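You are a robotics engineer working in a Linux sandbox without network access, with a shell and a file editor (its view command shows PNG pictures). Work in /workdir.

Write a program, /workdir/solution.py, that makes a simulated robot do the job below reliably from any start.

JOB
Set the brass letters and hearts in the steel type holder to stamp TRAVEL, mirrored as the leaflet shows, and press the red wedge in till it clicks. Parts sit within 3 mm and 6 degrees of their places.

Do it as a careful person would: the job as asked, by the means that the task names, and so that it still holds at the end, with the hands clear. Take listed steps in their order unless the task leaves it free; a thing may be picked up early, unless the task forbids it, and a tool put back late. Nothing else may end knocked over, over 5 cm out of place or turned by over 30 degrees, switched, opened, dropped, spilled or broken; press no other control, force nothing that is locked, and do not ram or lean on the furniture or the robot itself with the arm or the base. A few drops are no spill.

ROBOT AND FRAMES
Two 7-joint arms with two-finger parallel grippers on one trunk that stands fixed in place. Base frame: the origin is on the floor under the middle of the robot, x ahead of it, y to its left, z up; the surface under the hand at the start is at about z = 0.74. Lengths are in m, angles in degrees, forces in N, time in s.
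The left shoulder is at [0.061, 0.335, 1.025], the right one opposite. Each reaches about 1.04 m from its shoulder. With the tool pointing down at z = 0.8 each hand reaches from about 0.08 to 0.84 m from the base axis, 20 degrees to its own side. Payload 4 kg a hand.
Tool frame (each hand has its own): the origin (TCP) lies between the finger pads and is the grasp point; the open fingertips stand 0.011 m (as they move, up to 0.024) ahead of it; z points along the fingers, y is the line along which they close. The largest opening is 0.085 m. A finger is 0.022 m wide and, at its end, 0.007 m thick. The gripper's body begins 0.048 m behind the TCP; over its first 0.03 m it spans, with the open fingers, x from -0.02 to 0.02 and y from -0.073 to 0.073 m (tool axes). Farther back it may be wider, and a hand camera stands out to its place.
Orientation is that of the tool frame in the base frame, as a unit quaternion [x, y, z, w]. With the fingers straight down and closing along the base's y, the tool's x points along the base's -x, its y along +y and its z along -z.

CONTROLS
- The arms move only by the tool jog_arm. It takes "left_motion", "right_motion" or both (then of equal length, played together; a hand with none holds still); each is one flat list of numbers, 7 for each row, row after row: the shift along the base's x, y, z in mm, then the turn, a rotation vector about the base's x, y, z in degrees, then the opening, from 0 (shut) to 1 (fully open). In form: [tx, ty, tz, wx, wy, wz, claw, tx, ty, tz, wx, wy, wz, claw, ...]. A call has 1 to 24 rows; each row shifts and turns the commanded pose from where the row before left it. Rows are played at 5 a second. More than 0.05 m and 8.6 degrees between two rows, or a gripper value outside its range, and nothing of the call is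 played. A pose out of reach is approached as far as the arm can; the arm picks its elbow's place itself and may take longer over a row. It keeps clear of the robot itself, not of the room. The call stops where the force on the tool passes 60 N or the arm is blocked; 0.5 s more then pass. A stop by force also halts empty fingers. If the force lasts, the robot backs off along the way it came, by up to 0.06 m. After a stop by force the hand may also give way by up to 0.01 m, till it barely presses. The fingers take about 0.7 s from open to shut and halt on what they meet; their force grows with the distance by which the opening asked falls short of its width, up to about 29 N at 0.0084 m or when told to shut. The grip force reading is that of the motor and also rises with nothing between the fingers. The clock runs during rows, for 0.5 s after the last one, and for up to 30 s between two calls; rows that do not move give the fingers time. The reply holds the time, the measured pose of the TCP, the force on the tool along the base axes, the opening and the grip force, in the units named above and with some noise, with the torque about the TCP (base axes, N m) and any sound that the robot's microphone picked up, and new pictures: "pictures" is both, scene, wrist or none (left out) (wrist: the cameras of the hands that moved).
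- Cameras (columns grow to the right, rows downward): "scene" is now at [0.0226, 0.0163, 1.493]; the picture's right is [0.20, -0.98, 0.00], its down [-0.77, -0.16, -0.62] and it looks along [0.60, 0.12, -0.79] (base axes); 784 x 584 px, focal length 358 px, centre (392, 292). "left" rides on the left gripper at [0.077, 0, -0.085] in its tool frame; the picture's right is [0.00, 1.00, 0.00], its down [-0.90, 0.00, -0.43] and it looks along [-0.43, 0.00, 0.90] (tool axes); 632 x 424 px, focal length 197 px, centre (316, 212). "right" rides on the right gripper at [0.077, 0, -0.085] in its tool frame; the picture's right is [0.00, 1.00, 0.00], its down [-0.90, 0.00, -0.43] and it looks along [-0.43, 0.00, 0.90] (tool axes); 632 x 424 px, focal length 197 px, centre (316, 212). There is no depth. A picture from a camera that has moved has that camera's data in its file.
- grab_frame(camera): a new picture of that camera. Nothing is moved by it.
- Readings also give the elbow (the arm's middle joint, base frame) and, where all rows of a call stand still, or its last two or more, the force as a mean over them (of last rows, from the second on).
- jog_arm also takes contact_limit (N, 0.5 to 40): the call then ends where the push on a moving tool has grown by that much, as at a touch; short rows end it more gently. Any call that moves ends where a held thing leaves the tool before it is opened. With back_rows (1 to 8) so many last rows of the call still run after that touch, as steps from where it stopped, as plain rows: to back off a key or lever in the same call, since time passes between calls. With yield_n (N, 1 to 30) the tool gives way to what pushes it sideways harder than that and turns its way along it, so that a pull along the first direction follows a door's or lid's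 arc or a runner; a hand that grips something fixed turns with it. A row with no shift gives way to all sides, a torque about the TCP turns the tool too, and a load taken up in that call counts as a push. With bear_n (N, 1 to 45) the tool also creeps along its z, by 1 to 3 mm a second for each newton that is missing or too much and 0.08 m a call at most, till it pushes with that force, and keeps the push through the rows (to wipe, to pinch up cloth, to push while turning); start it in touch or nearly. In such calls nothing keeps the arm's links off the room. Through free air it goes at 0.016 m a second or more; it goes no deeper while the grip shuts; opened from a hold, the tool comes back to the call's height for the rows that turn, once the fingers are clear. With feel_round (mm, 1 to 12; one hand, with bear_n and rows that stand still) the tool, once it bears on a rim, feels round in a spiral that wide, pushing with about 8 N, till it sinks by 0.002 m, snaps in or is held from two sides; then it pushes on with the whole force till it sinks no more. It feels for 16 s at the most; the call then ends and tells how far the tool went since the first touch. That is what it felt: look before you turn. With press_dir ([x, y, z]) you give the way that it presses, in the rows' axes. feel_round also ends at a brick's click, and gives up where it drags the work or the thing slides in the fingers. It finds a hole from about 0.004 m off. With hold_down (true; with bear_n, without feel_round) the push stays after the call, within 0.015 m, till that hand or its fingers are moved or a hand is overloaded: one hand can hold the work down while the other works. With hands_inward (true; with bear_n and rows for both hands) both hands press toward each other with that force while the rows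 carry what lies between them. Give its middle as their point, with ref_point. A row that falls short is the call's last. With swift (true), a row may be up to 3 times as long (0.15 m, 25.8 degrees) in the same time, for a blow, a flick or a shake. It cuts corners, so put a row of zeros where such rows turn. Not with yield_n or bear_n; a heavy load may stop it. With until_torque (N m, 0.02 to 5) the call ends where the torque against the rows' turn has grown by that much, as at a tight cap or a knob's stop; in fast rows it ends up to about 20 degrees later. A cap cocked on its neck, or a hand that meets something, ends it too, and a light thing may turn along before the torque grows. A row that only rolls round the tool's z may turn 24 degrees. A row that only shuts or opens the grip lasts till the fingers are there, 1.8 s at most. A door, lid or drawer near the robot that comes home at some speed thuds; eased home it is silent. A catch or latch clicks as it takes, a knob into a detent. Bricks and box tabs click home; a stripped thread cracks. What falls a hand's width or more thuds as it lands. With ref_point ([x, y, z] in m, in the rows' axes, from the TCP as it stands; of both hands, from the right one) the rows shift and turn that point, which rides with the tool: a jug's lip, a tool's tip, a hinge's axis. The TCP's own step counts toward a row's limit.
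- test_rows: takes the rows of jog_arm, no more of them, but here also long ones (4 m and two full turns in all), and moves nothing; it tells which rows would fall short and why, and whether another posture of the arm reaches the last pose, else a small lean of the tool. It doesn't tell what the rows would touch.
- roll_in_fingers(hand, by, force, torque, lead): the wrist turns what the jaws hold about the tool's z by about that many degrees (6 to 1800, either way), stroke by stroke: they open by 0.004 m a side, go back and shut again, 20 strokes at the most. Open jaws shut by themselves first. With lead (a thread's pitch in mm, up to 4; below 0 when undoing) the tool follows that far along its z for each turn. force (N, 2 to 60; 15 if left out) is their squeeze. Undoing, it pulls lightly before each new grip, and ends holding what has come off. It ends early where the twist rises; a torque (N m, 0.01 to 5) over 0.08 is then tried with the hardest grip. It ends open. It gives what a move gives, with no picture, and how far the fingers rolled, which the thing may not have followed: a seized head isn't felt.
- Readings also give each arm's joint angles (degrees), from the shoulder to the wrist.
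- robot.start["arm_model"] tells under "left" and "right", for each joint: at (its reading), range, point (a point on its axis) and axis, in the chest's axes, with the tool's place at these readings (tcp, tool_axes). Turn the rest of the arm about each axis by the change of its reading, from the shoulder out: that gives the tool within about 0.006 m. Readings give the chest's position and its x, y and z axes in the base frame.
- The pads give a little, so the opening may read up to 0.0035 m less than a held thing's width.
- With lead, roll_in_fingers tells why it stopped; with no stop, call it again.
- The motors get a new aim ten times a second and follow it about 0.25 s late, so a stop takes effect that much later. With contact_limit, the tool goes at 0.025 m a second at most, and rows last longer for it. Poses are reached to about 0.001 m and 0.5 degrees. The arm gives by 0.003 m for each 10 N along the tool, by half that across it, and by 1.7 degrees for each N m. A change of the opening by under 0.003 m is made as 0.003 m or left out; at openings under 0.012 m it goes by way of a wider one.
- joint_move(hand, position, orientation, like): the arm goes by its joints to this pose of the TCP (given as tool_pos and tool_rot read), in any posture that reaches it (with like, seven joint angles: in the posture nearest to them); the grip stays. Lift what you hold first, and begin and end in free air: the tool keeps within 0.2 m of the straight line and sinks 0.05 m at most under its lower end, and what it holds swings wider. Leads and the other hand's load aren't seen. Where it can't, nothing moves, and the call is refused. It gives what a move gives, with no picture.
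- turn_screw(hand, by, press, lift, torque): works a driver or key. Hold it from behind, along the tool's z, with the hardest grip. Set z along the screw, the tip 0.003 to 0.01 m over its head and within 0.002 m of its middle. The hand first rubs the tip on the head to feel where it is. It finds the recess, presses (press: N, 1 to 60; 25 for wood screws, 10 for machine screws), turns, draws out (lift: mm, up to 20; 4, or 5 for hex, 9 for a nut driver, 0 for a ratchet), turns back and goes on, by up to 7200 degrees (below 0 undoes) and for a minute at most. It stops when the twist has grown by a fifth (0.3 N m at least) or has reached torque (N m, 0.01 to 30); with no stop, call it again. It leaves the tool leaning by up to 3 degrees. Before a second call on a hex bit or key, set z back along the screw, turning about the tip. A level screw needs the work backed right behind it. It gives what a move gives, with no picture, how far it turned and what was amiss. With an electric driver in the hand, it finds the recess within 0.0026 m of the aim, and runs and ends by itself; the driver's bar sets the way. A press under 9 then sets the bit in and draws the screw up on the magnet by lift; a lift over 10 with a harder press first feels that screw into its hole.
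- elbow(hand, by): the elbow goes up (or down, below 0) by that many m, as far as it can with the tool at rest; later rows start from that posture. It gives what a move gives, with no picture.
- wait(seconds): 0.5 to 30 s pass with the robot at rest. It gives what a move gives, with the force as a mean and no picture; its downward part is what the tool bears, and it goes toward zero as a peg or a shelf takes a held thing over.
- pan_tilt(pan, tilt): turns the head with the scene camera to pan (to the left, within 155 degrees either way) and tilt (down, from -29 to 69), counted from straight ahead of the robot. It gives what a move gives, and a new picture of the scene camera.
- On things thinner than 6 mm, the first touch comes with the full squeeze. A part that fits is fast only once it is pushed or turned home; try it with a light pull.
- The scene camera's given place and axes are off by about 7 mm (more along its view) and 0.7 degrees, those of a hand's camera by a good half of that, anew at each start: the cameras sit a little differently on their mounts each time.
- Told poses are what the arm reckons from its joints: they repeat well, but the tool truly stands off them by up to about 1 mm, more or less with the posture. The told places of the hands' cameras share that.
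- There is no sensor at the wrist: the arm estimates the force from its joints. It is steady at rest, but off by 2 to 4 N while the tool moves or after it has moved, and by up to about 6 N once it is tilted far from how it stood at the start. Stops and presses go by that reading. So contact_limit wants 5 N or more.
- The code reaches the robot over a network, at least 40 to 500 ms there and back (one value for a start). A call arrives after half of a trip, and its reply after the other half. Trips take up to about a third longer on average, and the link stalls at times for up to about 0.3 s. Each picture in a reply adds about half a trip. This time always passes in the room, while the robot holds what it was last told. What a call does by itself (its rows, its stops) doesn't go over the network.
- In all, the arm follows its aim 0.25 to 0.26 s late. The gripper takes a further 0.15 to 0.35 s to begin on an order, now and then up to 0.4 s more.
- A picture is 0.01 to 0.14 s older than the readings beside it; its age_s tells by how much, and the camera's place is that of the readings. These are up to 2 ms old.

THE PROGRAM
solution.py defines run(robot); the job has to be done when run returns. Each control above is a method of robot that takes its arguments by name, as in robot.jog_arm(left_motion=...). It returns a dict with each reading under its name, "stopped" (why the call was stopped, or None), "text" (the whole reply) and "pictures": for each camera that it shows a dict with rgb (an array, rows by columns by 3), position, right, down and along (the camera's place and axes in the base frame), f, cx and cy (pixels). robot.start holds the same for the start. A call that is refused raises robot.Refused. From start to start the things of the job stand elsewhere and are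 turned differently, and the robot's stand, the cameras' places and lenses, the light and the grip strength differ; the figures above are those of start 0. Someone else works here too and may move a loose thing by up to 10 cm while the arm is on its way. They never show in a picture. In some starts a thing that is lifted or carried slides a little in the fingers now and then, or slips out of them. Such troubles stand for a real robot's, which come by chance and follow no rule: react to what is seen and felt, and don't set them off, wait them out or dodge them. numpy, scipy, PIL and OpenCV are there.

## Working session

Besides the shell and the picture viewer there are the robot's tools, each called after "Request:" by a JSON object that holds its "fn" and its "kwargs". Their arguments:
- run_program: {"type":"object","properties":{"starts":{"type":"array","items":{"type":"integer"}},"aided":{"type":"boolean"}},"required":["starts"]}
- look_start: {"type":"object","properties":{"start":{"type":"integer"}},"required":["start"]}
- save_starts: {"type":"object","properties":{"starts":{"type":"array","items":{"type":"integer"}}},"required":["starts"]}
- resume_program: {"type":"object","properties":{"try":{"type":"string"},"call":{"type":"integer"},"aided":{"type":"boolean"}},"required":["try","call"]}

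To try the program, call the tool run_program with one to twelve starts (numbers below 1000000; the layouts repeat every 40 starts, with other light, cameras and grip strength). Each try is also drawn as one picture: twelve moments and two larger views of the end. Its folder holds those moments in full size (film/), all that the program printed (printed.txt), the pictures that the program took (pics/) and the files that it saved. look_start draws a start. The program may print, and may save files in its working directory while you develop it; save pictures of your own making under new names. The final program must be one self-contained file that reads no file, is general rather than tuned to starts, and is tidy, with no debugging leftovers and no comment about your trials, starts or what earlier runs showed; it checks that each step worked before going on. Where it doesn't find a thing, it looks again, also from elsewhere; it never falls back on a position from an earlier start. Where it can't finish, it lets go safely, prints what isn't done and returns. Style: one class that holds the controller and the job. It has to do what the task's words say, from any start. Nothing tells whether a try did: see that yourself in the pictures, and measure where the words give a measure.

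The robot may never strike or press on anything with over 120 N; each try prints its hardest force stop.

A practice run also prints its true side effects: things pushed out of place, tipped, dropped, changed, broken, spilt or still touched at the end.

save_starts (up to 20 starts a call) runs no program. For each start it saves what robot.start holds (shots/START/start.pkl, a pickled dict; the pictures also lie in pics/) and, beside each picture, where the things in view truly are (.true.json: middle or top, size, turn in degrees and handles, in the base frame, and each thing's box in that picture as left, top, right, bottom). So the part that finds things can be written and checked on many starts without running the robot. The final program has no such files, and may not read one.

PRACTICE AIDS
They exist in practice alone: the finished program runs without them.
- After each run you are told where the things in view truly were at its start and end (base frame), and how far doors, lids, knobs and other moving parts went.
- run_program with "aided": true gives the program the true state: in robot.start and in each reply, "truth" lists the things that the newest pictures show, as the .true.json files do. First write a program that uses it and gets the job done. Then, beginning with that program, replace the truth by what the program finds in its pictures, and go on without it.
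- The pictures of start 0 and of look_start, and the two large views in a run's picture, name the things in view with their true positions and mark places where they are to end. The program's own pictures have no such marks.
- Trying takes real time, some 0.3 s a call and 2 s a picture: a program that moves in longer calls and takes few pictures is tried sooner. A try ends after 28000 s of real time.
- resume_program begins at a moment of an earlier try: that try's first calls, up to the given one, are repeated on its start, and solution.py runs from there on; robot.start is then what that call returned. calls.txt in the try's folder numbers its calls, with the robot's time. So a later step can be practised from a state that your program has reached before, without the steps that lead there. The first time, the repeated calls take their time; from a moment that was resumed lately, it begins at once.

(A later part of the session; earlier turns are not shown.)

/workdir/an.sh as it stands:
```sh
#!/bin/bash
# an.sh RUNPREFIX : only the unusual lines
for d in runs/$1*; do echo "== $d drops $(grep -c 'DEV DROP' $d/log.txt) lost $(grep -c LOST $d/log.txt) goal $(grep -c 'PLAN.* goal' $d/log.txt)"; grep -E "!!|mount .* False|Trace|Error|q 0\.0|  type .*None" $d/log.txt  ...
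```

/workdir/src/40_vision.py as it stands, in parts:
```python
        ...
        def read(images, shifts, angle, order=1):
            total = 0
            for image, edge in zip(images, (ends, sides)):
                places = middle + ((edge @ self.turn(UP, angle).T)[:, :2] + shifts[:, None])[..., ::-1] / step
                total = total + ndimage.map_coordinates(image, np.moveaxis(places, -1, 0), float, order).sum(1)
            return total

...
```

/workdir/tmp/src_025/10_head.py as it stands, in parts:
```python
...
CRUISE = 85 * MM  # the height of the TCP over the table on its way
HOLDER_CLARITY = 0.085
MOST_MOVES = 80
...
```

```bash
cd /workdir; awk '$1>=400 && $1<=440' runs/026_start44/log.txt | sed 's/array//g; s/  */ /g; s/[()'"'"']//g' | cut -c1-150; python - <<'E'
import re,glob,numpy as np
Q={'glance':[], 'view':[]}
for f in glob.glob('runs/02[0-6]*/log.txt'):
    k=None
    for l in open(f):
        if ' pic ' in l: k='glance' if 'glance' in l else 'view'
        m=re.search(r"holder q (\S+) .*'err', \[(\S+), (\S+)\], \((\S+?)\)",l)
        if m: Q[k].append((float(m[1]),np.hypot(float(m[2]),float(m[3])),abs(float(m[4])),f[5:-8]))
for k,v in Q.items():
    good=[x for x in v if x[1]<3]; bad=[x for x in v if x[1]>=3]
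    print(k,len(good),np.percentile([x[0] for x in good],(0,.5,2,10,50)).round(3),'err',np.percentile([x[1] for x in good],(50,90,99,100)).round(1),'ang',np.percentile([x[2] for x in good],(50,90,99,100)))
    print(' bad',[(x[0],round(x[1]),x[3]) for x in sorted(bad,reverse=True)[:8]])
E
```

```text
 400.6 pic 47 left [view_holder, read_line, read_line]
 400.6 holder q 0.021 moved [52.2 10.2] -3.4 err, [94.2, -67.5], 4.5
 406.2 pic 48 scene [survey, find_holder, read_line, read_line]
 411.8 pic 49 right [view_holder, find_holder, read_line, read_line]
 411.8 holder q 0.184 moved [ 1.5 -1.3] 4.7 err, [-1.1, 0.8], -0.3
 411.8 !! COUNT FELL 5 0 pic 49
 411.8 LINE 0 L15.5,0.1,1 E16.2,0.4,1 V18.0,0.0,1 A19.8,0.5,1
 418.7 pic 50 right [look_at, examine, find]
 421.8 pic 51 right [look_at, find]
 423.8 pic 52 right [view_holder, read_line, read_line, examine]
 423.8 holder q 0.191 moved [ 0.4 -0.2] 0.5 err, [-0.7, 0.4], 0.2
 423.8 LINE 5 heart-0.7,0.6,1 L-0.6,0.5,-0 E-0.5,0.4,-1 V-0.6,-0.2,0 A-0.5,0.2,0
 431.2 pic 53 right [look_at, confirm, confirm]
 431.2 PLAN R right insert [0.421 0. 0.752] cost 0.0 yaw 180 lean 0 open 35 match 0.99 err, 0, 0, 0, 1, tilt, 0 [ 33. 38. -28.]
glance 277 [0.108 0.109 0.117 0.131 0.157] err [1.  1.6 2.4 2.6] ang [0.4   0.6   0.824 1.1  ]
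 bad [(0.193, 6, '022_start14'), (0.192, 6, '022_start14'), (0.188, 6, '022_start14'), (0.186, 6, '022_start14'), (0.166, 7, '025_start38'), (0.147, 6, '026_start41'), (0.144, 7, '026_start41'), (0.138, 5, '026_start44')]
view 446 [0.119 0.136 0.155 0.172 0.195] err [0.9 1.6 2.  2.3] ang [0.1 0.4 0.5 0.6]
 bad [(0.079, 47, '026_start42'), (0.079, 19, '026_start42'), (0.078, 42, '026_start42'), (0.076, 20, '026_start42'), (0.073, 43, '026_start42'), (0.068, 43, '026_start42'), (0.04, 57, '026_start41'), (0.035, 69, '026_start41')]
```

```bash
cd /workdir; python - <<'E'
import re,glob,numpy as np
for f in glob.glob('runs/02[0-6]*/log.txt'):
    L=open(f).read().split('\n')
    for i,l in enumerate(L):
        m=re.search(r"holder q (\S+) .*'err', \[(\S+), (\S+)\], \((\S+?)\)",l)
        if m and float(m[1])>.085 and np.hypot(float(m[2]),float(m[3]))>=3: print(f[5:-8],L[i-1].split()[2],re.sub(r"[()']|  ","",l),'| next:',re.sub(r"[()']|  ","",L[i+1])[:50])
E
```

```text
025_start38 11 91.9 holder q 0.166 moved [-6.80.1] 0.2 err, [-7.2, 0.1], 0.1 | next: 95.8 pic 12 left [view_holder, insert]
026_start41 22  183.0 holder q 0.144 moved [-5.8 -0.5] 0.3 err, [-6.5, -0.4], 0.6 | next:  186.8 pic 23 left [view_holder, insert]
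026_start41 28  222.5 holder q 0.147 moved [-5.0.] 0.5 err, [-6.0, -0.5], 0.8 | next:  226.2 pic 29 left [view_holder, insert]
026_start44 32  230.9 holder q 0.119 moved [10.37.3] -6.8 err, [64.1, 0.0], 0.4 | next:  234.0 pic 33 right [view_holder, insert]
026_start44 39  298.0 holder q 0.138 moved [-4.90.3] 0.1 err, [-5.4, 0.3], 0.3 | next:  301.7 pic 40 left [view_holder, insert]
022_start14 13  102.3 holder q 0.188 moved [-5.1 -0. ] 0.4 err, [-6.2, 0.3], 0.4 | next:  109.7 !! DEV DROP L [0.526 0.143 0.825]
022_start14 23  185.8 holder q 0.193 moved [-4.9 -0.5] 0.4 err, [-5.8, 0.1], 0.4 | next:  189.6 pic 24 left [view_holder, insert]
022_start14 27  226.0 holder q 0.186 moved [-4.8 -0.4] -0.0 err, [-6.1, 0.6], -0.1 | next:  229.9 pic 28 left [view_holder, insert]
022_start14 35  307.5 holder q 0.192 moved [-4.8 -0.5] -0.2 err, [-5.9, 0.5], -0.3 | next:  311.4 pic 36 left [view_holder, insert]
```

```bash
cd /workdir; sed -i 's/^HOLDER_CLARITY = 0.085/HOLDER_CLARITY = 0.095/' src/10_head.py; python build.py dev.py devdrop.py
```

```text
1678 lines
```

Request:
{"fn": "run_program", "kwargs": {"starts": [126,118,119,116,113,115,102,108], "aided": true}}

```text
start 126: the program ran to its end; ended at 764 s after 422 calls; force stops 0; side effects: none; picture: runs/027_start126/film.png
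truly, at the start (base frame, m): brass heart middle [0.748, 0.39, 0.752], turned -125.0 degrees; letter l type middle [0.81, 0.048, 0.752], turned 172.0 degrees; letter e type middle [0.591, 0.025, 0.752], turned 180.0 degrees; letter v type middle [0.718, 0.341, 0.752], turned 136.0 degrees; letter a type middle [0.689, -0.174, 0.752], turned 74.0 degrees; letter r type middle [0.74, 0.291, 0.752], turned 157.0 degrees; letter t type middle [0.629, 0.01, 0.752], turned 119.0 degrees; brass heart middle [0.768, -0.141, 0.752], turned -31.0 degrees; locking wedge middle [0.537, 0.168, 0.748], turned -94.0 degrees; brass candle cup middle [0.505, 0.546, 0.752], turned -180.0 degrees; corner post middle [0.7, -0.33, 0.798], turned -90.0 degrees; letter k type middle [0.705, -0.09, 0.752], turned -88.0 degrees; brass candle cup middle [0.565, 0.582, 0.752], turned -180.0 degrees; heart figure middle [0.67, 0.55, 0.769], turned -90.0 degrees; steel type holder middle [0.71, 0.118, 0.749], turned -90.0 degrees; brass candle cup middle [0.505, 0.618, 0.752], turned -180.0 degrees
truly, at the end (base frame, m): brass heart middle [0.71, 0.027, 0.76], turned -89.0 degrees; letter l type middle [0.71, 0.135, 0.76], turned -90.0 degrees; letter e type middle [0.71, 0.118, 0.76], turned -90.0 degrees; letter v type middle [0.71, 0.1, 0.76], turned -90.0 degrees; letter a type middle [0.71, 0.08, 0.76], turned -90.0 degrees; letter r type middle [0.71, 0.06, 0.76], turned -90.0 degrees; letter t type middle [0.711, 0.043, 0.76], turned -89.0 degrees; brass heart middle [0.71, 0.151, 0.76], turned -90.0 degrees; locking wedge middle [0.71, 0.01, 0.758], turned 90.0 degrees; brass candle cup middle [0.505, 0.546, 0.752], turned -180.0 degrees; brass candle cup middle [0.505, 0.618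, 0.752], turned -180.0 degrees; brass candle cup middle [0.565, 0.582, 0.752], turned -180.0 degrees; brass candle cup middle [0.505, 0.69, 0.752], turned -180.0 degrees; brass candle cup middle [0.565, 0.654, 0.752], turned -180.0 degrees; heart figure middle [0.67, 0.55, 0.769], turned -90.0 degrees; five figure middle [0.67, 0.618, 0.776], turned -90.0 degrees
TRAVEL is set, and the wedge has clicked.
pics 78 cpu 41 MB 236

start 118: the program ran to its end; ended at 1129 s after 657 calls; force stops 0; side effects: none; picture: runs/027_start118/film.png
truly, at the start (base frame, m): brass heart middle [0.561, 0.277, 0.752], turned 151.0 degrees; letter l type middle [0.757, 0.155, 0.752], turned 18.0 degrees; letter e type middle [0.627, -0.164, 0.752], turned -80.0 degrees; letter v type middle [0.574, 0.378, 0.752], turned -72.0 degrees; letter a type middle [0.753, 0.262, 0.752], turned 32.0 degrees; letter r type middle [0.751, 0.393, 0.752], turned 112.0 degrees; letter t type middle [0.706, -0.03, 0.752], turned -106.0 degrees; brass heart middle [0.558, 0.185, 0.752], turned -150.0 degrees; locking wedge middle [0.832, 0.36, 0.748], turned 27.0 degrees; brass candle cup middle [0.455, 0.596, 0.752], turned 180.0 degrees; heart figure middle [0.62, 0.6, 0.769], turned -90.0 degrees; letter y type middle [0.767, 0.33, 0.752], turned -86.0 degrees; brass candle cup middle [0.515, 0.632, 0.752], turned 180.0 degrees; steel type holder middle [0.66, 0.168, 0.749], turned -90.0 degrees; birthday candle middle [0.725, 0.59, 0.785], turned 180.0 degrees; letter p type middle [0.767, 0.21, 0.752], turned -88.0 degrees
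truly, at the end (base frame, m): brass heart middle [0.66, 0.077, 0.76], turned -90.0 degrees; letter l type middle [0.66, 0.185, 0.76], turned -90.0 degrees; letter e type middle [0.66, 0.168, 0.76], turned -90.0 degrees; letter v type middle [0.66, 0.15, 0.76], turned -90.0 degrees; letter a type middle [0.66, 0.129, 0.76], turned -90.0 degrees; letter r type middle [0.66, 0.11, 0.76], turned -90.0 degrees; letter t type middle [0.66, 0.093, 0.76], turned -90.0 degrees; brass heart middle [0.66, 0.201, 0.76], turned -90.0 degrees; locking wedge middle [0.66, 0.059, 0.759], turned -91.0 degrees; brass candle cup middle [0.455, 0.596, 0.752], turned 180.0 degrees; brass candle cup middle [0.455, 0.668, 0.752], turned 180.0 degrees; brass candle cup middle [0.515, 0.632, 0.752], turned 180.0 degrees; brass candle cup middle [0.455, 0.74, 0.752], turned 180.0 degrees; brass candle cup middle [0.515, 0.704, 0.752], turned 180.0 degrees; heart figure middle [0.62, 0.6, 0.769], turned -90.0 degrees; five figure middle [0.62, 0.668, 0.776], turned -90.0 degrees
TRAVEL is set, and the wedge has clicked.
pics 143 cpu 69 MB 237

start 119: the program ran to its end; ended at 1067 s after 609 calls; force stops 0; side effects: none; picture: runs/027_start119/film.png
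truly, at the start (base frame, m): brass heart middle [0.527, 0.17, 0.752], turned 105.0 degrees; letter l type middle [0.668, 0.201, 0.752], turned -34.0 degrees; letter e type middle [0.496, 0.046, 0.752], turned 19.0 degrees; letter v type middle [0.835, 0.225, 0.752], turned 116.0 degrees; letter a type middle [0.439, 0.12, 0.752], turned -170.0 degrees; letter r type middle [0.681, 0.059, 0.752], turned 51.0 degrees; letter t type middle [0.546, -0.057, 0.752], turned 173.0 degrees; brass heart middle [0.485, -0.14, 0.752], turned 138.0 degrees; locking wedge middle [0.615, -0.313, 0.748], turned 84.0 degrees; steel type holder middle [0.61, 0.068, 0.749], turned -90.0 degrees; letter y type middle [0.717, 0.23, 0.752], turned -86.0 degrees; letter p type middle [0.717, 0.11, 0.752], turned -88.0 degrees; letter k type middle [0.605, -0.14, 0.752], turned -88.0 degrees; corner post middle [0.6, -0.38, 0.798], turned -90.0 degrees; heart figure middle [0.57, 0.5, 0.769], turned -90.0 degrees; corner post middle [0.66, -0.38, 0.798], turned -90.0 degrees
truly, at the end (base frame, m): brass heart middle [0.609, 0.101, 0.76], turned -90.0 degrees; letter l type middle [0.609, 0.085, 0.76], turned -90.0 degrees; letter e type middle [0.609, 0.068, 0.76], turned -90.0 degrees; letter v type middle [0.609, 0.05, 0.76], turned -90.0 degrees; letter a type middle [0.609, 0.03, 0.76], turned -90.0 degrees; letter r type middle [0.609, 0.01, 0.76], turned -90.0 degrees; letter t type middle [0.609, -0.007, 0.76], turned -90.0 degrees; brass heart middle [0.609, -0.023, 0.76], turned -90.0 degrees; locking wedge middle [0.609, -0.04, 0.759], turned 90.0 degrees; brass candle cup middle [0.405, 0.496, 0.752], turned -180.0 degrees; brass candle cup middle [0.405, 0.568, 0.752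], turned -180.0 degrees; brass candle cup middle [0.465, 0.532, 0.752], turned -180.0 degrees; brass candle cup middle [0.405, 0.64, 0.752], turned -180.0 degrees; brass candle cup middle [0.465, 0.604, 0.752], turned -180.0 degrees; heart figure middle [0.57, 0.5, 0.769], turned -90.0 degrees; five figure middle [0.57, 0.568, 0.776], turned -90.0 degrees
TRAVEL is set, and the wedge has clicked.
pics 128 cpu 68 MB 241

start 116: the program ran to its end; ended at 620 s after 361 calls; force stops 0; side effects: none; picture: runs/027_start116/film.png
truly, at the start (base frame, m): brass heart middle [0.604, 0.244, 0.752], turned -131.0 degrees; letter l type middle [0.758, 0.349, 0.752], turned 58.0 degrees; letter e type middle [0.691, -0.228, 0.752], turned -100.0 degrees; letter v type middle [0.471, 0.259, 0.752], turned 141.0 degrees; letter a type middle [0.566, 0.077, 0.752], turned 172.0 degrees; letter r type middle [0.77, 0.161, 0.752], turned 12.0 degrees; letter t type middle [0.555, -0.248, 0.752], turned 116.0 degrees; brass heart middle [0.6, -0.063, 0.752], turned 97.0 degrees; locking wedge middle [0.792, -0.132, 0.748], turned -170.0 degrees; corner post middle [0.65, -0.38, 0.798], turned -90.0 degrees; corner post middle [0.65, -0.44, 0.798], turned -90.0 degrees; corner post middle [0.71, -0.38, 0.798], turned -90.0 degrees; letter k type middle [0.655, -0.14, 0.752], turned -88.0 degrees; post holder middle [0.68, -0.41, 0.75], turned -90.0 degrees; corner post middle [0.71, -0.44, 0.798], turned -90.0 degrees; steel type holder middle [0.66, 0.068, 0.749], turned -90.0 degrees
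truly, at the end (base frame, m): brass heart middle [0.66, -0.023, 0.76], turned -90.0 degrees; letter l type middle [0.66, 0.085, 0.76], turned -90.0 degrees; letter e type middle [0.66, 0.069, 0.76], turned -90.0 degrees; letter v type middle [0.66, 0.05, 0.76], turned -90.0 degrees; letter a type middle [0.66, 0.03, 0.76], turned -90.0 degrees; letter r type middle [0.66, 0.011, 0.76], turned -90.0 degrees; letter t type middle [0.66, -0.007, 0.76], turned -90.0 degrees; brass heart middle [0.66, 0.101, 0.76], turned -90.0 degrees; locking wedge middle [0.66, -0.04, 0.759], turned 90.0 degrees; brass candle cup middle [0.455, 0.496, 0.752], turned -180.0 degrees; brass candle cup middle [0.455, 0.568, 0.752], turned -180.0 degrees; brass candle cup middle [0.455, 0.64, 0.752], turned -180.0 degrees; brass candle cup middle [0.515, 0.532, 0.752], turned -180.0 degrees; brass candle cup middle [0.515, 0.604, 0.752], turned -180.0 degrees; heart figure middle [0.62, 0.5, 0.769], turned -90.0 degrees; five figure middle [0.62, 0.568, 0.776], turned -90.0 degrees
TRAVEL is set, and the wedge has clicked.
pics 70 cpu 36 MB 236

start 113: the program ran to its end; ended at 1360 s after 707 calls; force stops 0; side effects: none; picture: runs/027_start113/film.png
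truly, at the start (base frame, m): brass heart middle [0.657, 0.32, 0.752], turned 126.0 degrees; letter l type middle [0.551, 0.166, 0.752], turned -146.0 degrees; letter e type middle [0.5, 0.009, 0.752], turned 138.0 degrees; letter v type middle [0.721, 0.017, 0.752], turned -105.0 degrees; letter a type middle [0.723, 0.223, 0.752], turned 108.0 degrees; letter r type middle [0.55, 0.026, 0.752], turned 128.0 degrees; letter t type middle [0.665, -0.094, 0.752], turned -171.0 degrees; brass heart middle [0.712, -0.125, 0.752], turned 11.0 degrees; locking wedge middle [0.786, 0.158, 0.748], turned -32.0 degrees; brass candle cup middle [0.455, 0.496, 0.752], turned 180.0 degrees; heart figure middle [0.62, 0.5, 0.769], turned -90.0 degrees; brass candle cup middle [0.515, 0.532, 0.752], turned 180.0 degrees; brass candle cup middle [0.455, 0.568, 0.752], turned 180.0 degrees; five figure middle [0.62, 0.568, 0.776], turned -90.0 degrees; brass candle cup middle [0.515, 0.604, 0.752], turned 180.0 degrees; birthday candle middle [0.725, 0.49, 0.785], turned 180.0 degrees
truly, at the end (base frame, m): brass heart middle [0.66, -0.023, 0.76], turned -90.0 degrees; letter l type middle [0.66, 0.085, 0.76], turned -90.0 degrees; letter e type middle [0.66, 0.068, 0.76], turned -90.0 degrees; letter v type middle [0.66, 0.05, 0.76], turned -90.0 degrees; letter a type middle [0.66, 0.03, 0.76], turned -90.0 degrees; letter r type middle [0.66, 0.01, 0.76], turned -90.0 degrees; letter t type middle [0.66, -0.007, 0.76], turned -90.0 degrees; brass heart middle [0.66, 0.101, 0.76], turned -90.0 degrees; locking wedge middle [0.66, -0.04, 0.759], turned 90.0 degrees; brass candle cup middle [0.455, 0.496, 0.752], turned 180.0 degrees; brass candle cup middle [0.455,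 0.568, 0.752], turned 180.0 degrees; brass candle cup middle [0.455, 0.64, 0.752], turned 180.0 degrees; brass candle cup middle [0.515, 0.532, 0.752], turned 180.0 degrees; brass candle cup middle [0.515, 0.604, 0.752], turned 180.0 degrees; heart figure middle [0.62, 0.5, 0.769], turned -90.0 degrees; five figure middle [0.62, 0.568, 0.776], turned -90.0 degrees
TRAVEL is set, and the wedge has clicked.
pics 144 cpu 71 MB 237

start 115: the program ran to its end; ended at 1176 s after 617 calls; force stops 0; side effects: none; picture: runs/027_start115/film.png
truly, at the start (base frame, m): brass heart middle [0.467, 0.143, 0.752], turned 28.0 degrees; letter l type middle [0.493, -0.14, 0.752], turned -38.0 degrees; letter e type middle [0.569, 0.041, 0.752], turned -162.0 degrees; letter v type middle [0.605, -0.072, 0.752], turned -5.0 degrees; letter a type middle [0.679, -0.291, 0.752], turned 51.0 degrees; letter r type middle [0.764, 0.237, 0.752], turned 51.0 degrees; letter t type middle [0.609, -0.215, 0.752], turned -145.0 degrees; brass heart middle [0.768, -0.288, 0.752], turned 145.0 degrees; locking wedge middle [0.554, -0.117, 0.748], turned 40.0 degrees; brass candle cup middle [0.455, 0.396, 0.752], turned 180.0 degrees; heart figure middle [0.62, 0.4, 0.769], turned -90.0 degrees; brass candle cup middle [0.515, 0.432, 0.752], turned 180.0 degrees; letter k type middle [0.655, -0.24, 0.752], turned -88.0 degrees; letter y type middle [0.767, 0.13, 0.752], turned -86.0 degrees; birthday candle middle [0.725, 0.39, 0.785], turned 180.0 degrees; steel type holder middle [0.66, -0.032, 0.749], turned -90.0 degrees
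truly, at the end (base frame, m): brass heart middle [0.66, -0.123, 0.76], turned -90.0 degrees; letter l type middle [0.66, -0.015, 0.76], turned -90.0 degrees; letter e type middle [0.66, -0.032, 0.76], turned -90.0 degrees; letter v type middle [0.66, -0.05, 0.76], turned -90.0 degrees; letter a type middle [0.66, -0.07, 0.76], turned -90.0 degrees; letter r type middle [0.66, -0.09, 0.76], turned -90.0 degrees; letter t type middle [0.66, -0.107, 0.76], turned -90.0 degrees; brass heart middle [0.66, 0.001, 0.76], turned -90.0 degrees; locking wedge middle [0.66, -0.14, 0.759], turned 90.0 degrees; brass candle cup middle [0.455, 0.54, 0.752], turned 180.0 degrees; brass candle cup middle [0.455, 0.468, 0.752], turned 180.0 degrees; brass candle cup middle [0.455, 0.396, 0.752], turned 180.0 degrees; brass candle cup middle [0.515, 0.504, 0.752], turned 180.0 degrees; brass candle cup middle [0.515, 0.432, 0.752], turned 180.0 degrees; flower figure middle [0.62, 0.536, 0.773], turned -90.0 degrees; five figure middle [0.62, 0.468, 0.776], turned -90.0 degrees
TRAVEL is set, and the wedge has clicked.
pics 135 cpu 62 MB 236

start 102: the program ran to its end; ended at 735 s after 407 calls; force stops 0; side effects: none; picture: runs/027_start102/film.png
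truly, at the start (base frame, m): brass heart middle [0.535, -0.11, 0.752], turned -132.0 degrees; letter l type middle [0.677, -0.08, 0.752], turned 123.0 degrees; letter e type middle [0.739, -0.063, 0.752], turned 16.0 degrees; letter v type middle [0.773, 0.151, 0.752], turned -86.0 degrees; letter a type middle [0.726, -0.165, 0.752], turned 125.0 degrees; letter r type middle [0.457, 0.123, 0.752], turned -109.0 degrees; letter t type middle [0.752, -0.293, 0.752], turned 94.0 degrees; brass heart middle [0.761, -0.244, 0.752], turned 44.0 degrees; locking wedge middle [0.511, 0.072, 0.748], turned 47.0 degrees; letter k type middle [0.605, -0.19, 0.752], turned -88.0 degrees; corner post middle [0.6, -0.43, 0.798], turned -90.0 degrees; corner post middle [0.66, -0.43, 0.798], turned -90.0 degrees; steel type holder middle [0.61, 0.018, 0.749], turned -90.0 degrees; corner post middle [0.6, -0.49, 0.798], turned -90.0 degrees; letter y type middle [0.717, 0.18, 0.752], turned -86.0 degrees; letter p type middle [0.717, 0.06, 0.752], turned -88.0 degrees
truly, at the end (base frame, m): brass heart middle [0.609, 0.051, 0.76], turned -90.0 degrees; letter l type middle [0.609, 0.035, 0.76], turned -90.0 degrees; letter e type middle [0.61, 0.019, 0.76], turned -90.0 degrees; letter v type middle [0.609, 0.0, 0.76], turned -90.0 degrees; letter a type middle [0.609, -0.02, 0.76], turned -90.0 degrees; letter r type middle [0.61, -0.039, 0.76], turned -90.0 degrees; letter t type middle [0.61, -0.057, 0.76], turned -90.0 degrees; brass heart middle [0.61, -0.073, 0.76], turned -90.0 degrees; locking wedge middle [0.61, -0.09, 0.759], turned -89.0 degrees; brass candle cup middle [0.405, 0.518, 0.752], turned -180.0 degrees; brass candle cup middle [0.405, 0.59,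 0.752], turned -180.0 degrees; brass candle cup middle [0.405, 0.446, 0.752], turned -180.0 degrees; brass candle cup middle [0.465, 0.554, 0.752], turned -180.0 degrees; brass candle cup middle [0.465, 0.482, 0.752], turned -180.0 degrees; five figure middle [0.57, 0.518, 0.776], turned -90.0 degrees; flower figure middle [0.57, 0.586, 0.773], turned -90.0 degrees
TRAVEL is set, and the wedge has clicked.
pics 83 cpu 42 MB 236

start 108: the program ran to its end; ended at 807 s after 543 calls; force stops 0; side effects: none; picture: runs/027_start108/film.png
truly, at the start (base frame, m): brass heart middle [0.698, -0.025, 0.752], turned -147.0 degrees; letter l type middle [0.643, 0.137, 0.752], turned -98.0 degrees; letter e type middle [0.448, 0.199, 0.752], turned -87.0 degrees; letter v type middle [0.675, 0.272, 0.752], turned -107.0 degrees; letter a type middle [0.452, 0.153, 0.752], turned 41.0 degrees; letter r type middle [0.64, 0.069, 0.752], turned 101.0 degrees; letter t type middle [0.585, -0.161, 0.752], turned 4.0 degrees; brass heart middle [0.728, 0.065, 0.752], turned 169.0 degrees; locking wedge middle [0.573, 0.362, 0.748], turned -56.0 degrees; corner post middle [0.55, -0.28, 0.798], turned -90.0 degrees; letter k type middle [0.555, -0.04, 0.752], turned -88.0 degrees; corner post middle [0.61, -0.28, 0.798], turned -90.0 degrees; corner post middle [0.55, -0.34, 0.798], turned -90.0 degrees; corner post middle [0.61, -0.34, 0.798], turned -90.0 degrees; letter f type middle [0.655, 0.03, 0.752], turned -93.0 degrees; star panel middle [0.725, -0.258, 0.789], turned -90.0 degrees
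truly, at the end (base frame, m): brass heart middle [0.698, -0.025, 0.752], turned -147.0 degrees; letter l type middle [0.505, 0.157, 0.752], turned 179.0 degrees; letter e type middle [0.448, 0.199, 0.752], turned -87.0 degrees; letter v type middle [0.675, 0.272, 0.752], turned -107.0 degrees; letter a type middle [0.452, 0.153, 0.752], turned 41.0 degrees; letter r type middle [0.715, 0.09, 0.752], turned 100.0 degrees; letter t type middle [0.585, -0.161, 0.752], turned 4.0 degrees; brass heart middle [0.56, 0.201, 0.76], turned -91.0 degrees; locking wedge middle [0.573, 0.362, 0.748], turned -56.0 degrees; brass candle cup middle [0.355, 0.596, 0.752], turned 180.0 degrees; brass candle cup middle [0.415, 0.632, 0.752], turned 180.0 degrees; brass candle cup middle [0.355, 0.668, 0.752], turned 180.0 degrees; brass candle cup middle [0.415, 0.704, 0.752], turned 180.0 degrees; brass candle cup middle [0.355, 0.74, 0.752], turned 180.0 degrees; corner post middle [0.55, -0.34, 0.798], turned -90.0 degrees; figure block middle [0.52, 0.668, 0.748], turned -90.0 degrees
Not done, as the L was not found: L, E, V, A, R, T, heart, wedge still to be set.
pics 94 cpu 121 MB 235
```

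```bash
cd /workdir; ./an.sh 027 130 12 | grep -v "mount\|play .* None \["
```

```text
== runs/027_start102 drops 3 lost 3 goal 3
== runs/027_start108 drops 1 lost 1 goal 3
 202.6 !! TAKE FAILED None 0.0259
 234.8 !! TAKE FAILED None 0.0255
 277.1 !! TAKE FAILED None 0.0259
== runs/027_start113 drops 5 lost 9 goal 11
 161.0 !! TAKE FAILED None 0.0308
 875.7 !! TAKE FAILED None 0.0239
== runs/027_start115 drops 4 lost 8 goal 8
 323.3 !! TAKE FAILED None 0.0308
 342.6 holder q 0.096 moved [-0.6 0.1] 0.4 err, [-1.0, -0.4], 0.5
 380.1 !! carve E 5 [ 0.661 -0.04 0.752] [27., 26., 18.], 0.76, -90, err, 0, 1, 8, 90, tilt, 90
 936.1 !! TAKE FAILED None 0.0308
== runs/027_start116 drops 1 lost 1 goal 2
== runs/027_start118 drops 5 lost 9 goal 11
 313.6 !! TAKE FAILED None 0.0309
 584.5 !! TAKE FAILED None 0.0309
 639.7 !! carve R 5 [0.661 0.064 0.752] [29., 23., 20.], 0.76, -89, err, -1, -1, 10, -86, tilt, 180
 703.2 !! TAKE FAILED None 0.0267
== runs/027_start119 drops 2 lost 7 goal 11
 123.4 !! carve heart 5 [0.619 0.073 0.752] [28., 19., 21.], 0.76, -25, err, -1, 0, 7, 86, tilt, 43
 367.1 !! TAKE FAILED None 0.0287
 956.9 !! carve wedge 5 [ 0.61 -0.048 0.752] [18., 24., 20.], 0.76, -90, err, -1, -3, 10, 0, tilt, 0
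== runs/027_start126 drops 2 lost 3 goal 4
 215.1 !! TAKE FAILED None 0.0308
 720.0 !! play left False stopped in row 7 left hand: the arm was blocked; the commanded pose is now the measured one [ 8.5 -9.1 0
```

```bash
cd /workdir; awk '$1>=140 && $1<=480' runs/027_start108/log.txt | sed 's/array//g; s/  */ /g; s/[()'"'"']//g' | cut -c1-170 | head -70
```

```text
 142.5 pic 18 left [look_at, confirm, confirm]
 142.5 PLAN L left insert [0.643 0.137 0.752] cost 0.0 yaw -98 lean 0 open 35 match 0.99 err, 0, 0, 0, 0, tilt, 0 [52. 74. 81.]
 157.2 pic 19 left [glance_at_holder, insert]
 157.2 holder q 0.138 moved [-0.5 0.5] 0.7 err, [-1.2, 0.2], 0.5
 163.8 !! DEV DROP L [0.56 0.134 0.838]
 163.8 !! ASIDE
 163.8 !! LOST L [0.56 0.135 0.838]
 170.1 pic 20 left [view_holder, read_line, read_line]
 170.1 holder q 0.190 moved [ 0.2 -0.2] -0.5 err, [-1.0, 0.3], -0.0
 170.1 LINE 1 heart-0.3,-0.2,-0
 172.6 pic 21 left [look_at, examine, find]
 175.1 pic 22 left [look_at, examine, find]
 178.9 pic 23 left [look_at, examine, find]
 182.8 pic 24 left [look_at, examine, find]
 186.6 pic 25 left [look_at, examine, find]
 186.6 type L 5 [0.505 0.157 0.752] [ 0., 0., -1.], [ 0., 0., -1.], -0.6, err, 1, 0, -1, 180, tilt, 180
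 192.1 pic 26 left [look_at, confirm, confirm]
 192.1 PLAN L left goal [0.505 0.157 0.752] cost 0.6 yaw 89 lean 35 open 30 match -0.36 err, 0, 0, -1, 180, tilt, 180 [48. 48. 59.]
 202.6 !! TAKE FAILED None 0.0259
 205.1 pic 27 left [look_at, examine, find]
 208.2 pic 28 left [look_at, examine, find]
 212.3 pic 29 left [look_at, examine, find]
 216.4 pic 30 left [look_at, examine, find]
 220.2 pic 31 left [look_at, examine, find]
 220.2 type L 5 [0.506 0.157 0.752] [ 0., 0., -1.], [ 0., 0., -1.], -0.7, err, 0, 0, -1, 180, tilt, 180
 224.2 pic 32 left [look_at, confirm, confirm]
 224.2 PLAN L left goal [0.505 0.157 0.752] cost 0.7 yaw -92 lean 35 open 30 match -0.28 err, 0, 0, -1, 179, tilt, 180 [70. 70. 87.]
 234.8 !! TAKE FAILED None 0.0255
 238.1 pic 33 left [look_at, examine, find]
 241.7 pic 34 left [look_at, examine, find]
 245.5 pic 35 left [look_at, examine, find]
 249.4 pic 36 left [look_at, examine, find]
 253.2 pic 37 left [look_at, examine, find]
 253.2 type L 5 [0.505 0.158 0.752] [ 0., 0., -1.], [ 0., 0., -1.], -0.7, err, 0, 1, -1, -180, tilt, 180
 268.4 pic 38 right [look_at, confirm, confirm]
 268.4 PLAN L right goal [0.505 0.158 0.752] cost 0.6 yaw 89 lean 35 open 30 match -0.70 err, 0, 1, -1, -180, tilt, 180 [56. 59. 14.]
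 277.1 !! TAKE FAILED None 0.0259
 279.0 !! play right False None [125.2 663. -71.2] [57.6, 45.7, 19.0, 60.8, -16.4, 73.2, -130.6] 0.0259
 279.8 !! play left False None [-156.4 259.2 179.4] [20.6, 57.7, 120.6, 110.3, -48.0, 102.5, -145.9] 0.0395
 280.6 !! play left False None [-144.2 275.1 179.3] [20.6, 57.7, 120.6, 110.3, -48.0, 102.5, -145.9] 0.0395
 281.5 !! play left False None [-172.4 246.9 154.3] [20.6, 57.7, 120.6, 110.3, -48.0, 102.5, -145.9] 0.0395
 282.4 !! play left False None [-136.5 293.7 179.3] [20.6, 57.7, 120.6, 110.3, -48.0, 102.5, -145.9] 0.0395
 283.3 !! play left False None [-205.3 245. 161. ] [20.6, 57.7, 120.6, 110.3, -48.0, 102.5, -145.9] 0.0395
 284.2 !! play left False None [-133.9 313.6 179.3] [20.6, 57.7, 120.6, 110.3, -48.0, 102.5, -145.9] 0.0395
 285.1 !! play left False None [-206.9 282.4 179.3] [20.6, 57.7, 120.6, 110.3, -48.0, 102.5, -145.9] 0.0395
 285.9 !! play left False None [-151. 239.3 124.3] [20.6, 57.7, 120.6, 110.3, -48.0, 102.5, -145.9] 0.0395
 286.8 !! play left False None [-58.2 282.4 179.3] [20.6, 57.7, 120.6, 110.3, -48.0, 102.5, -145.9] 0.0395
 287.7 !! play left False None [-247.6 320.4 179.3] [20.6, 57.7, 120.6, 110.3, -48.0, 102.5, -145.9] 0.0395
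 288.5 !! play left False None [-136.5 373.6 179.3] [20.6, 57.7, 120.6, 110.3, -48.0, 102.5, -145.9] 0.0395
 289.4 !! play left False None [-250.2 340.3 179.3] [20.6, 57.7, 120.6, 110.3, -48.0, 102.5, -145.9] 0.0395
 290.3 !! play left False None [-246. 246.3 179.3] [20.6, 57.7, 120.6, 110.3, -48.0, 102.5, -145.9] 0.0395
 291.1 !! play left False None [-97.2 246.3 179.3] [20.6, 57.7, 120.6, 110.3, -48.0, 102.5, -145.9] 0.0395
 292.0 !! play left False None [-136.5 293.6 179.3] [20.6, 57.7, 120.6, 110.3, -48.0, 102.5, -145.9] 0.0395
 292.9 !! play left False None [-227.1 252.3 163.3] [20.6, 57.7, 120.6, 110.3, -48.0, 102.5, -145.9] 0.0395
 293.8 !! play left False None [-211.3 264.6 165.1] [20.6, 57.7, 120.6, 110.3, -48.0, 102.5, -145.9] 0.0395
 294.7 !! play left False None [-286.5 284. 179.3] [20.6, 57.7, 120.6, 110.3, -48.0, 102.5, -145.9] 0.0395
 295.6 !! play left False None [-116.4 299.2 179.3] [20.6, 57.7, 120.6, 110.3, -48.0, 102.5, -145.9] 0.0395
 296.4 !! play left False None [-104.2 315.1 179.3] [20.6, 57.7, 120.6, 110.3, -48.0, 102.5, -145.9] 0.0395
 297.3 !! play left False None [-132.4 286.9 154.3] [20.6, 57.7, 120.6, 110.3, -48.0, 102.5, -145.9] 0.0395
 298.1 !! play left False None [-116.4 219.2 179.3] [20.6, 57.7, 120.6, 110.3, -48.0, 102.5, -145.9] 0.0395
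 299.0 !! play left False None [-104.2 235.1 179.3] [20.6, 57.7, 120.6, 110.3, -48.0, 102.5, -145.9] 0.0395
 299.9 !! play left False None [-132.4 206.9 154.3] [20.6, 57.7, 120.6, 110.3, -48.0, 102.5, -145.9] 0.0395
 300.8 !! play left False None [-184.2 315.1 179.3] [20.6, 57.7, 120.6, 110.3, -48.0, 102.5, -145.9] 0.0395
 301.6 !! play left False None [-245.1 285.6 161.5] [20.6, 57.7, 120.6, 110.3, -48.0, 102.5, -145.9] 0.0395
 302.5 !! play left False None [-176.5 333.7 179.3] [20.6, 57.7, 120.6, 110.3, -48.0, 102.5, -145.9] 0.0395
 303.4 !! play left False None [-184.2 235.1 179.3] [20.6, 57.7, 120.6, 110.3, -48.0, 102.5, -145.9] 0.0395
 304.3 !! play left False None [-176.5 253.7 179.3] [20.6, 57.7, 120.6, 110.3, -48.0, 102.5, -145.9] 0.0395
 305.2 !! play left False None [-173.9 273.6 179.3] [20.6, 57.7, 120.6, 110.3, -48.0, 102.5, -145.9] 0.0395
 306.1 !! play left False None [-224.2 275.1 179.3] [20.6, 57.7, 120.6, 110.3, -48.0, 102.5, -145.9] 0.0395
 307.0 !! play left False None [-216.5 293.7 179.3] [20.6, 57.7, 120.6, 110.3, -48.0, 102.5, -145.9] 0.0395
```

```bash
cd /workdir; awk '$1>=660' runs/027_start126/log.txt | sed 's/array//g; s/  */ /g; s/[()'"'"']//g' | cut -c1-230; cat crop.py sv.py
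```

```text
 660.5 pic 72 left [look_at, examine, find]
 660.5 type wedge 5 [0.501 0.001 0.75 ] [0., 0., 1.], [0., 0., 1.], -0.35, err, 0, 0, 0, -180, tilt, 0
 664.0 pic 73 left [look_at, confirm, confirm]
 664.0 PLAN wedge left insert [0.501 0.001 0.75 ] cost 2.8 yaw 86 lean 18 open 35 match -0.28 err, 1, 0, 0, -180, tilt, 0 [ -3. 59. -63.]
 678.3 pic 74 left [glance_at_holder, insert]
 678.3 holder q 0.142 moved [-0.6 -0.1] 0.3 err, [-1.4, -0.5], 0.4
 685.9 down [1.6 0.2 1.3] [-1.2 -1.1 4. ] None
 692.4 pic 75 left [view_holder, read_line, read_line, lock]
 692.4 holder q 0.173 moved [0.2 0.2] -0.0 err, [-1.2, -0.3], 0.4
 692.4 LINE 8 heart-0.8,0.8,0 L-0.6,0.7,-0 E-0.6,0.7,-1 V-0.6,0.2,-0 A-0.6,0.0,0 R-0.6,-0.0,0 T-0.4,0.3,-0 heart-0.2,0.0,0
 705.0 press [ 1.3 0.4 -11.3] [-3.24 1.03 8.91] False [0.17 0. ]
 707.3 press [ 1.5 0.4 -11.5] [-3.39 1.76 14.21] False [0.17 0.01]
 709.3 press [ 2. 0.4 -11.7] [-3.3 2.05 18.96] False [0.18 0.01]
 711.3 press [ 1.9 0.2 -12. ] [-3.45 2.06 24.3 ] False [0.18 0.02]
 713.4 press [ 1.9 -0. -12.1] [-3.71 2.39 29.42] False [0.18 0.02]
 715.4 press [ 1.9 -0. -12.2] [-4.29 3.32 34.17] False [0.18 0.02]
 717.5 press [ 2.2 -0.3 -12.4] [-2.86 3.05 39.46] False [0.18 0.03]
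 720.0 !! play left False stopped in row 7 left hand: the arm was blocked; the commanded pose is now the measured one [ 8.5 -9.1 0.2] [11.1, 76.8, -58.2, 34.2, 49.4, 76.2, 51.0] 0.0
 720.0 press [ 2.5 0.6 -11.1] [-3.14 3.26 44.19] False [0.18 0.03]
 726.8 pic 76 left [view_holder, read_line, read_line, lock]
 726.8 holder q 0.169 moved [0.2 0.1] -0.2 err, [-0.9, -0.0], 0.2
 726.8 LINE 8 heart-0.5,0.3,0 L-0.4,0.4,-0 E-0.3,0.4,-1 V-0.5,0.0,-0 A-0.5,-0.1,0 R-0.6,-0.1,0 T-0.4,0.3,0 heart-0.2,0.1,1
 736.3 press [ 0.8 0.7 -10.9] [0.2 1.99 8.74] False [0.17 0.01]
 738.3 press [ 1.3 0.8 -10.9] [-2.03 3.64 14.32] False [0.17 0.01]
 740.4 press [ 1.7 0.8 -11.3] [-1.93 3.1 18.89] False [0.17 0.01]
 742.4 press [ 1.8 0.7 -11.6] [-1.91 3.01 23.9 ] False [0.17 0.01]
 744.5 press [ 1.8 0.6 -11.8] [-3.39 3.99 29.48] False [0.17 0.02]
 746.5 press [ 1.8 0.4 -11.8] [-2.37 4.15 33.99] False [0.17 0.02]
 748.6 press [ 1.7 0.3 -11.8] [-2.72 4.4 39.11] False [0.18 0.02]
 750.6 press [ 1.7 0.3 -11.9] [-3.48 4.96 44.06] False [0.17 0.03]
 752.1 !! play left True None heard: snap [ 1. -2.1 -26.9] [13.6, 78.4, -57.5, 27.5, 48.4, 80.6, 53.9] 0.0
 753.8 !! play left False None [ -0.6 -7.3 -39. ] [14.3, 76.9, -57.6, 26.1, 47.2, 82.6, 54.6] 0.0
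 757.6 pic 77 left [view_holder, read_line, read_line, lock]
 757.6 holder q 0.157 moved [0.3 0. ] 0.2 err, [-0.7, -0.2], 0.4
 757.6 LINE 8 heart-0.6,0.6,0 L-0.5,0.7,-0 E-0.5,0.6,-1 V-0.6,0.2,-0 A-0.6,0.1,0 R-0.5,0.1,0 T-0.4,0.4,0 heart-0.2,0.2,1
# crop.py run x y z ids... : zoomed crops round a point
import sys,pickle,numpy as np,cv2,build
from PIL import Image
m=build.module(); b=build.bare(m); V=__import__('vload').vload('runs/'+sys.argv[1]); p=np.array(list(map(float,sys.argv[2:5]))); A=[];B=[]
for i in map(int,sys.argv[5:]):
    k=V[i]; b.mount[k['camera']]=k['mount']; v=b.develop(k['camera'],k['pic']); c=b.project(v,p)
    f=lambda a:cv2.resize(cv2.getRectSubPix(a,(80,80),tuple(c)),None,fx=3.3,fy=3.3,interpolation=cv2.INTER_CUBIC)
    a=f(np.clip(v.rgb*1.4,0,255).astype(np.uint8)); cv2.putText(a,str(i),(4,18),0,.6,(255,0,255),2); A.append(a)
    B.append(f(np.dstack([np.clip(v.gold,0,255),np.clip(v.gold,0,255),np.clip(v.brassiness>m.BRASS,0,1)*90]).astype(np.uint8)))
Image.fromarray(np.vstack([np.hstack(A),np.hstack(B)])).save('tmp/a.png')
# sv.py run crop|full ids...   : montage of logged views
import sys,pickle,numpy as np,cv2
from PIL import Image
V=__import__('vload').vload('runs/'+sys.argv[1]); ims=[]
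for i in map(int,sys.argv[3:]):
    a=V[i]['pic']['rgb']
    if sys.argv[2]=='crop': a=cv2.resize(np.clip(a[205:315,266:366][::-1,::-1]*1.4,0,255).astype(np.uint8),None,fx=3.5,fy=3.5,interpolation=cv2.INTER_CUBIC)
    elif V[i]['camera']=='scene': a=a[80:504,76:708]
    else: a=a[::-1,::-1]
    a=a.copy(); cv2.putText(a,str(i),(4,18),0,.6,(255,0,255),2); ims.append(a)
c=min(len(ims),5 if sys.argv[2]=='crop' else 2 if len(ims)<5 else 3)
while len(ims)%c: ims.append(ims[0]*0)
Image.fromarray(np.vstack([np.hstack(ims[i:i+c]) for i in range(0,len(ims),c)])).save('tmp/a.png')
```

```bash
cd /workdir; ls runs/027_start108/film; python - <<'E'
from PIL import Image
import glob
f=sorted(glob.glob('runs/027_start108/film/*.png'))
a=[Image.open(x).convert('RGB') for x in (f[3],f[4],f[6],f[-1])]
w,h=a[0].size; W=Image.new('RGB',(2*560,2*420))
for i,x in enumerate(a): W.paste(x.resize((560,420)),(i%2*560,i//2*420))
W.save('tmp/b.png')
E
grep -E "PLAN" runs/027_start108/log.txt | sed 's/.*tilt//' | head; awk '$2>=186 && $2<=281' runs/027_start108/calls.txt | tr '\n' ';' | sed 's/ s jog_arm//g'
```

```text
00_0s.png
01_32s.png
02_78s.png
03_117s.png
04_170s.png
05_245s.png
06_360s.png
07_449s.png
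08_554s.png
09_588s.png
10_692s.png
11_807s.png
', 0) [ 20.  62. -13.]
', 0) [52. 74. 81.]
', 180) [48. 48. 59.]
', 180) [70. 70. 87.]
', 180) [56. 59. 14.]
95 186.6;96 186.6 s grab_frame;97 192.1;98 192.2 s grab_frame;99 195.1;100 196.1;101 197.1;102 198.1;103 200.2;104 201.4;105 202.6;106 205.1;107 205.2 s grab_frame;108 208.2;109 208.2 s grab_frame;110 212.3;111 212.4 s grab_frame;112 216.4;113 216.5 s grab_frame;114 220.2;115 220.3 s grab_frame;116 224.2;117 224.3 s grab_frame;118 227.3;119 228.3;120 229.2;121 230.2;122 232.3;123 233.7;124 234.8;125 238.1;126 238.2 s grab_frame;127 241.7;128 241.8 s grab_frame;129 245.5;130 245.6 s grab_frame;131 249.4;132 249.5 s grab_frame;133 253.2;134 253.3 s grab_frame;135 259.8;136 261.9;137 268.4;138 268.4 s grab_frame;139 271.5;140 272.5;141 274.5;142 275.9;143 277.1;144 279.0;145 279.8;146 280.6;
```

View /workdir/tmp/b.png

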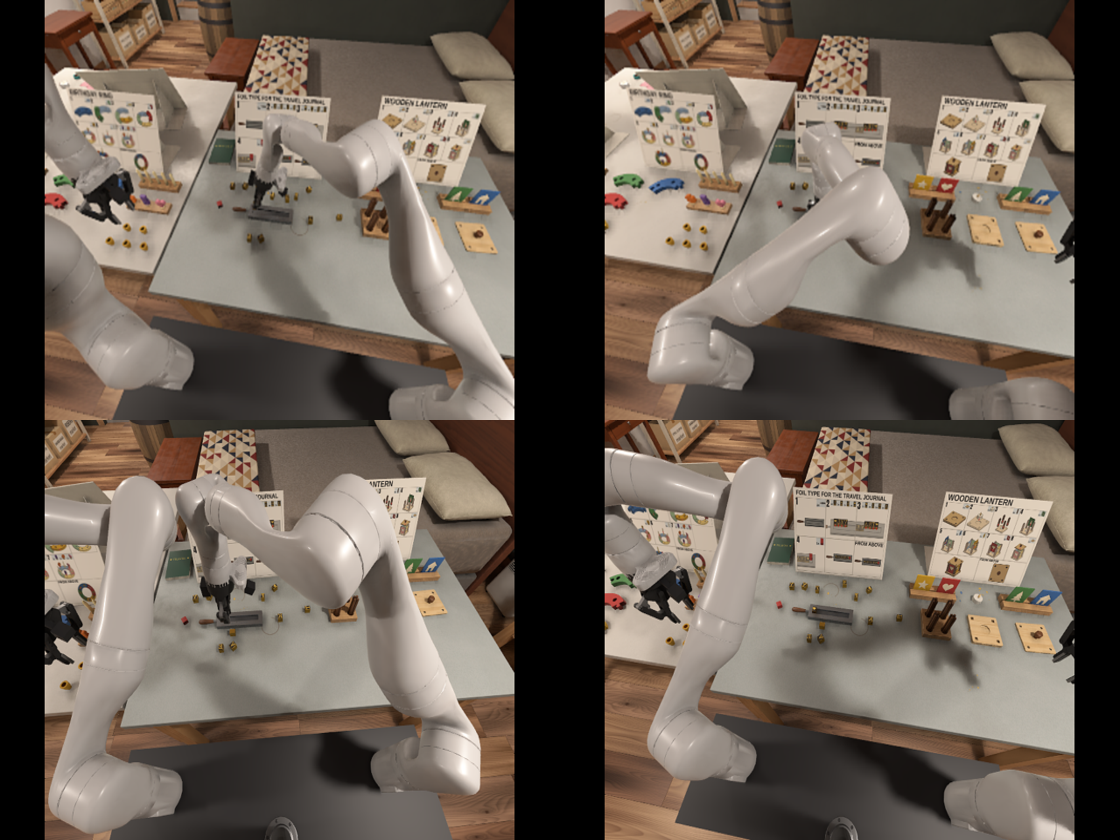

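```bash
cd /workdir; awk '$1>=307' runs/027_start108/log.txt | sed 's/array//g; s/  */ /g; s/[()'"'"']//g' | grep -v "play left False None.*20.6, 57.7" | cut -c1-150 | head -14; cat > solution.py <<'E'
import numpy as np
def run(robot):
    def show(t,s): print(t,s['left_joint angles'],s['left_elbow'],s['right_joint angles'],s['right_elbow'],s['left_tool_pos'],s['right_tool_pos'],'|',s['stopped'],'|',s['text'][:330].replace('\n',' '))
    show('start',robot.start)
    show('jog',robot.jog_arm(right_motion=[0,0,20,0,0,0,.3]*3+[-20,-20,20,0,0,0,.3]*3))
    show('elbow',robot.elbow(hand='left',by=0.3))
    show('elbow',robot.elbow(hand='left',by=0.3))
    show('jog',robot.jog_arm(right_motion=[0,0,20,0,0,0,.3]*3+[-20,-20,20,0,0,0,.3]*3))
    show('elbow r',robot.elbow(hand='right',by=0.3))
E
```

```text
 360.7 !! play left False None [ 2. -1.7 -0.6] [20.7, 57.6, 120.5, 110.3, -48.0, 102.4, -145.5] 0.0395
 360.7 pic 39 scene [survey, find]
 362.0 !! play left False None [-113.7 291.6 179.3] [20.7, 57.6, 120.5, 110.3, -48.0, 102.4, -145.5] 0.0395
 362.9 !! play left False None [-203.4 373.7 165.6] [20.7, 57.6, 120.5, 110.3, -48.0, 102.4, -145.5] 0.0395
 363.8 !! play left False None [-133.7 294.2 179.3] [20.7, 57.6, 120.5, 110.3, -48.0, 102.4, -145.5] 0.0395
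 364.7 !! play left False None [-200.9 353.8 167.3] [20.7, 57.6, 120.5, 110.3, -48.0, 102.4, -145.5] 0.0395
 365.7 !! play left False None [-200.7 393.6 164.7] [20.7, 57.6, 120.5, 110.3, -48.0, 102.4, -145.5] 0.0395
 366.7 !! play left False None [-193. 412.1 164.8] [20.7, 57.6, 120.5, 110.3, -48.0, 102.4, -145.5] 0.0395
 367.7 !! play left False None [-53.8 294.2 179.3] [20.7, 57.6, 120.5, 110.3, -48.0, 102.4, -145.5] 0.0395
 368.6 !! play left False None [-38.5 272.6 179.3] [20.7, 57.6, 120.5, 110.3, -48.0, 102.4, -145.5] 0.0395
 369.5 !! play left False None [-35.2 301.9 154.3] [20.7, 57.6, 120.5, 110.3, -48.0, 102.4, -145.5] 0.0395
 370.5 !! play left False None [-93.8 334.2 179.3] [20.7, 57.6, 120.5, 110.3, -48.0, 102.4, -145.5] 0.0395
 371.5 !! play left False None [-158.8 353.7 184.3] [20.7, 57.6, 120.5, 110.3, -48.0, 102.4, -145.5] 0.0395
 372.5 !! play left False None [-141.6 334.8 174.2] [20.7, 57.6, 120.5, 110.3, -48.0, 102.4, -145.5] 0.0395
```

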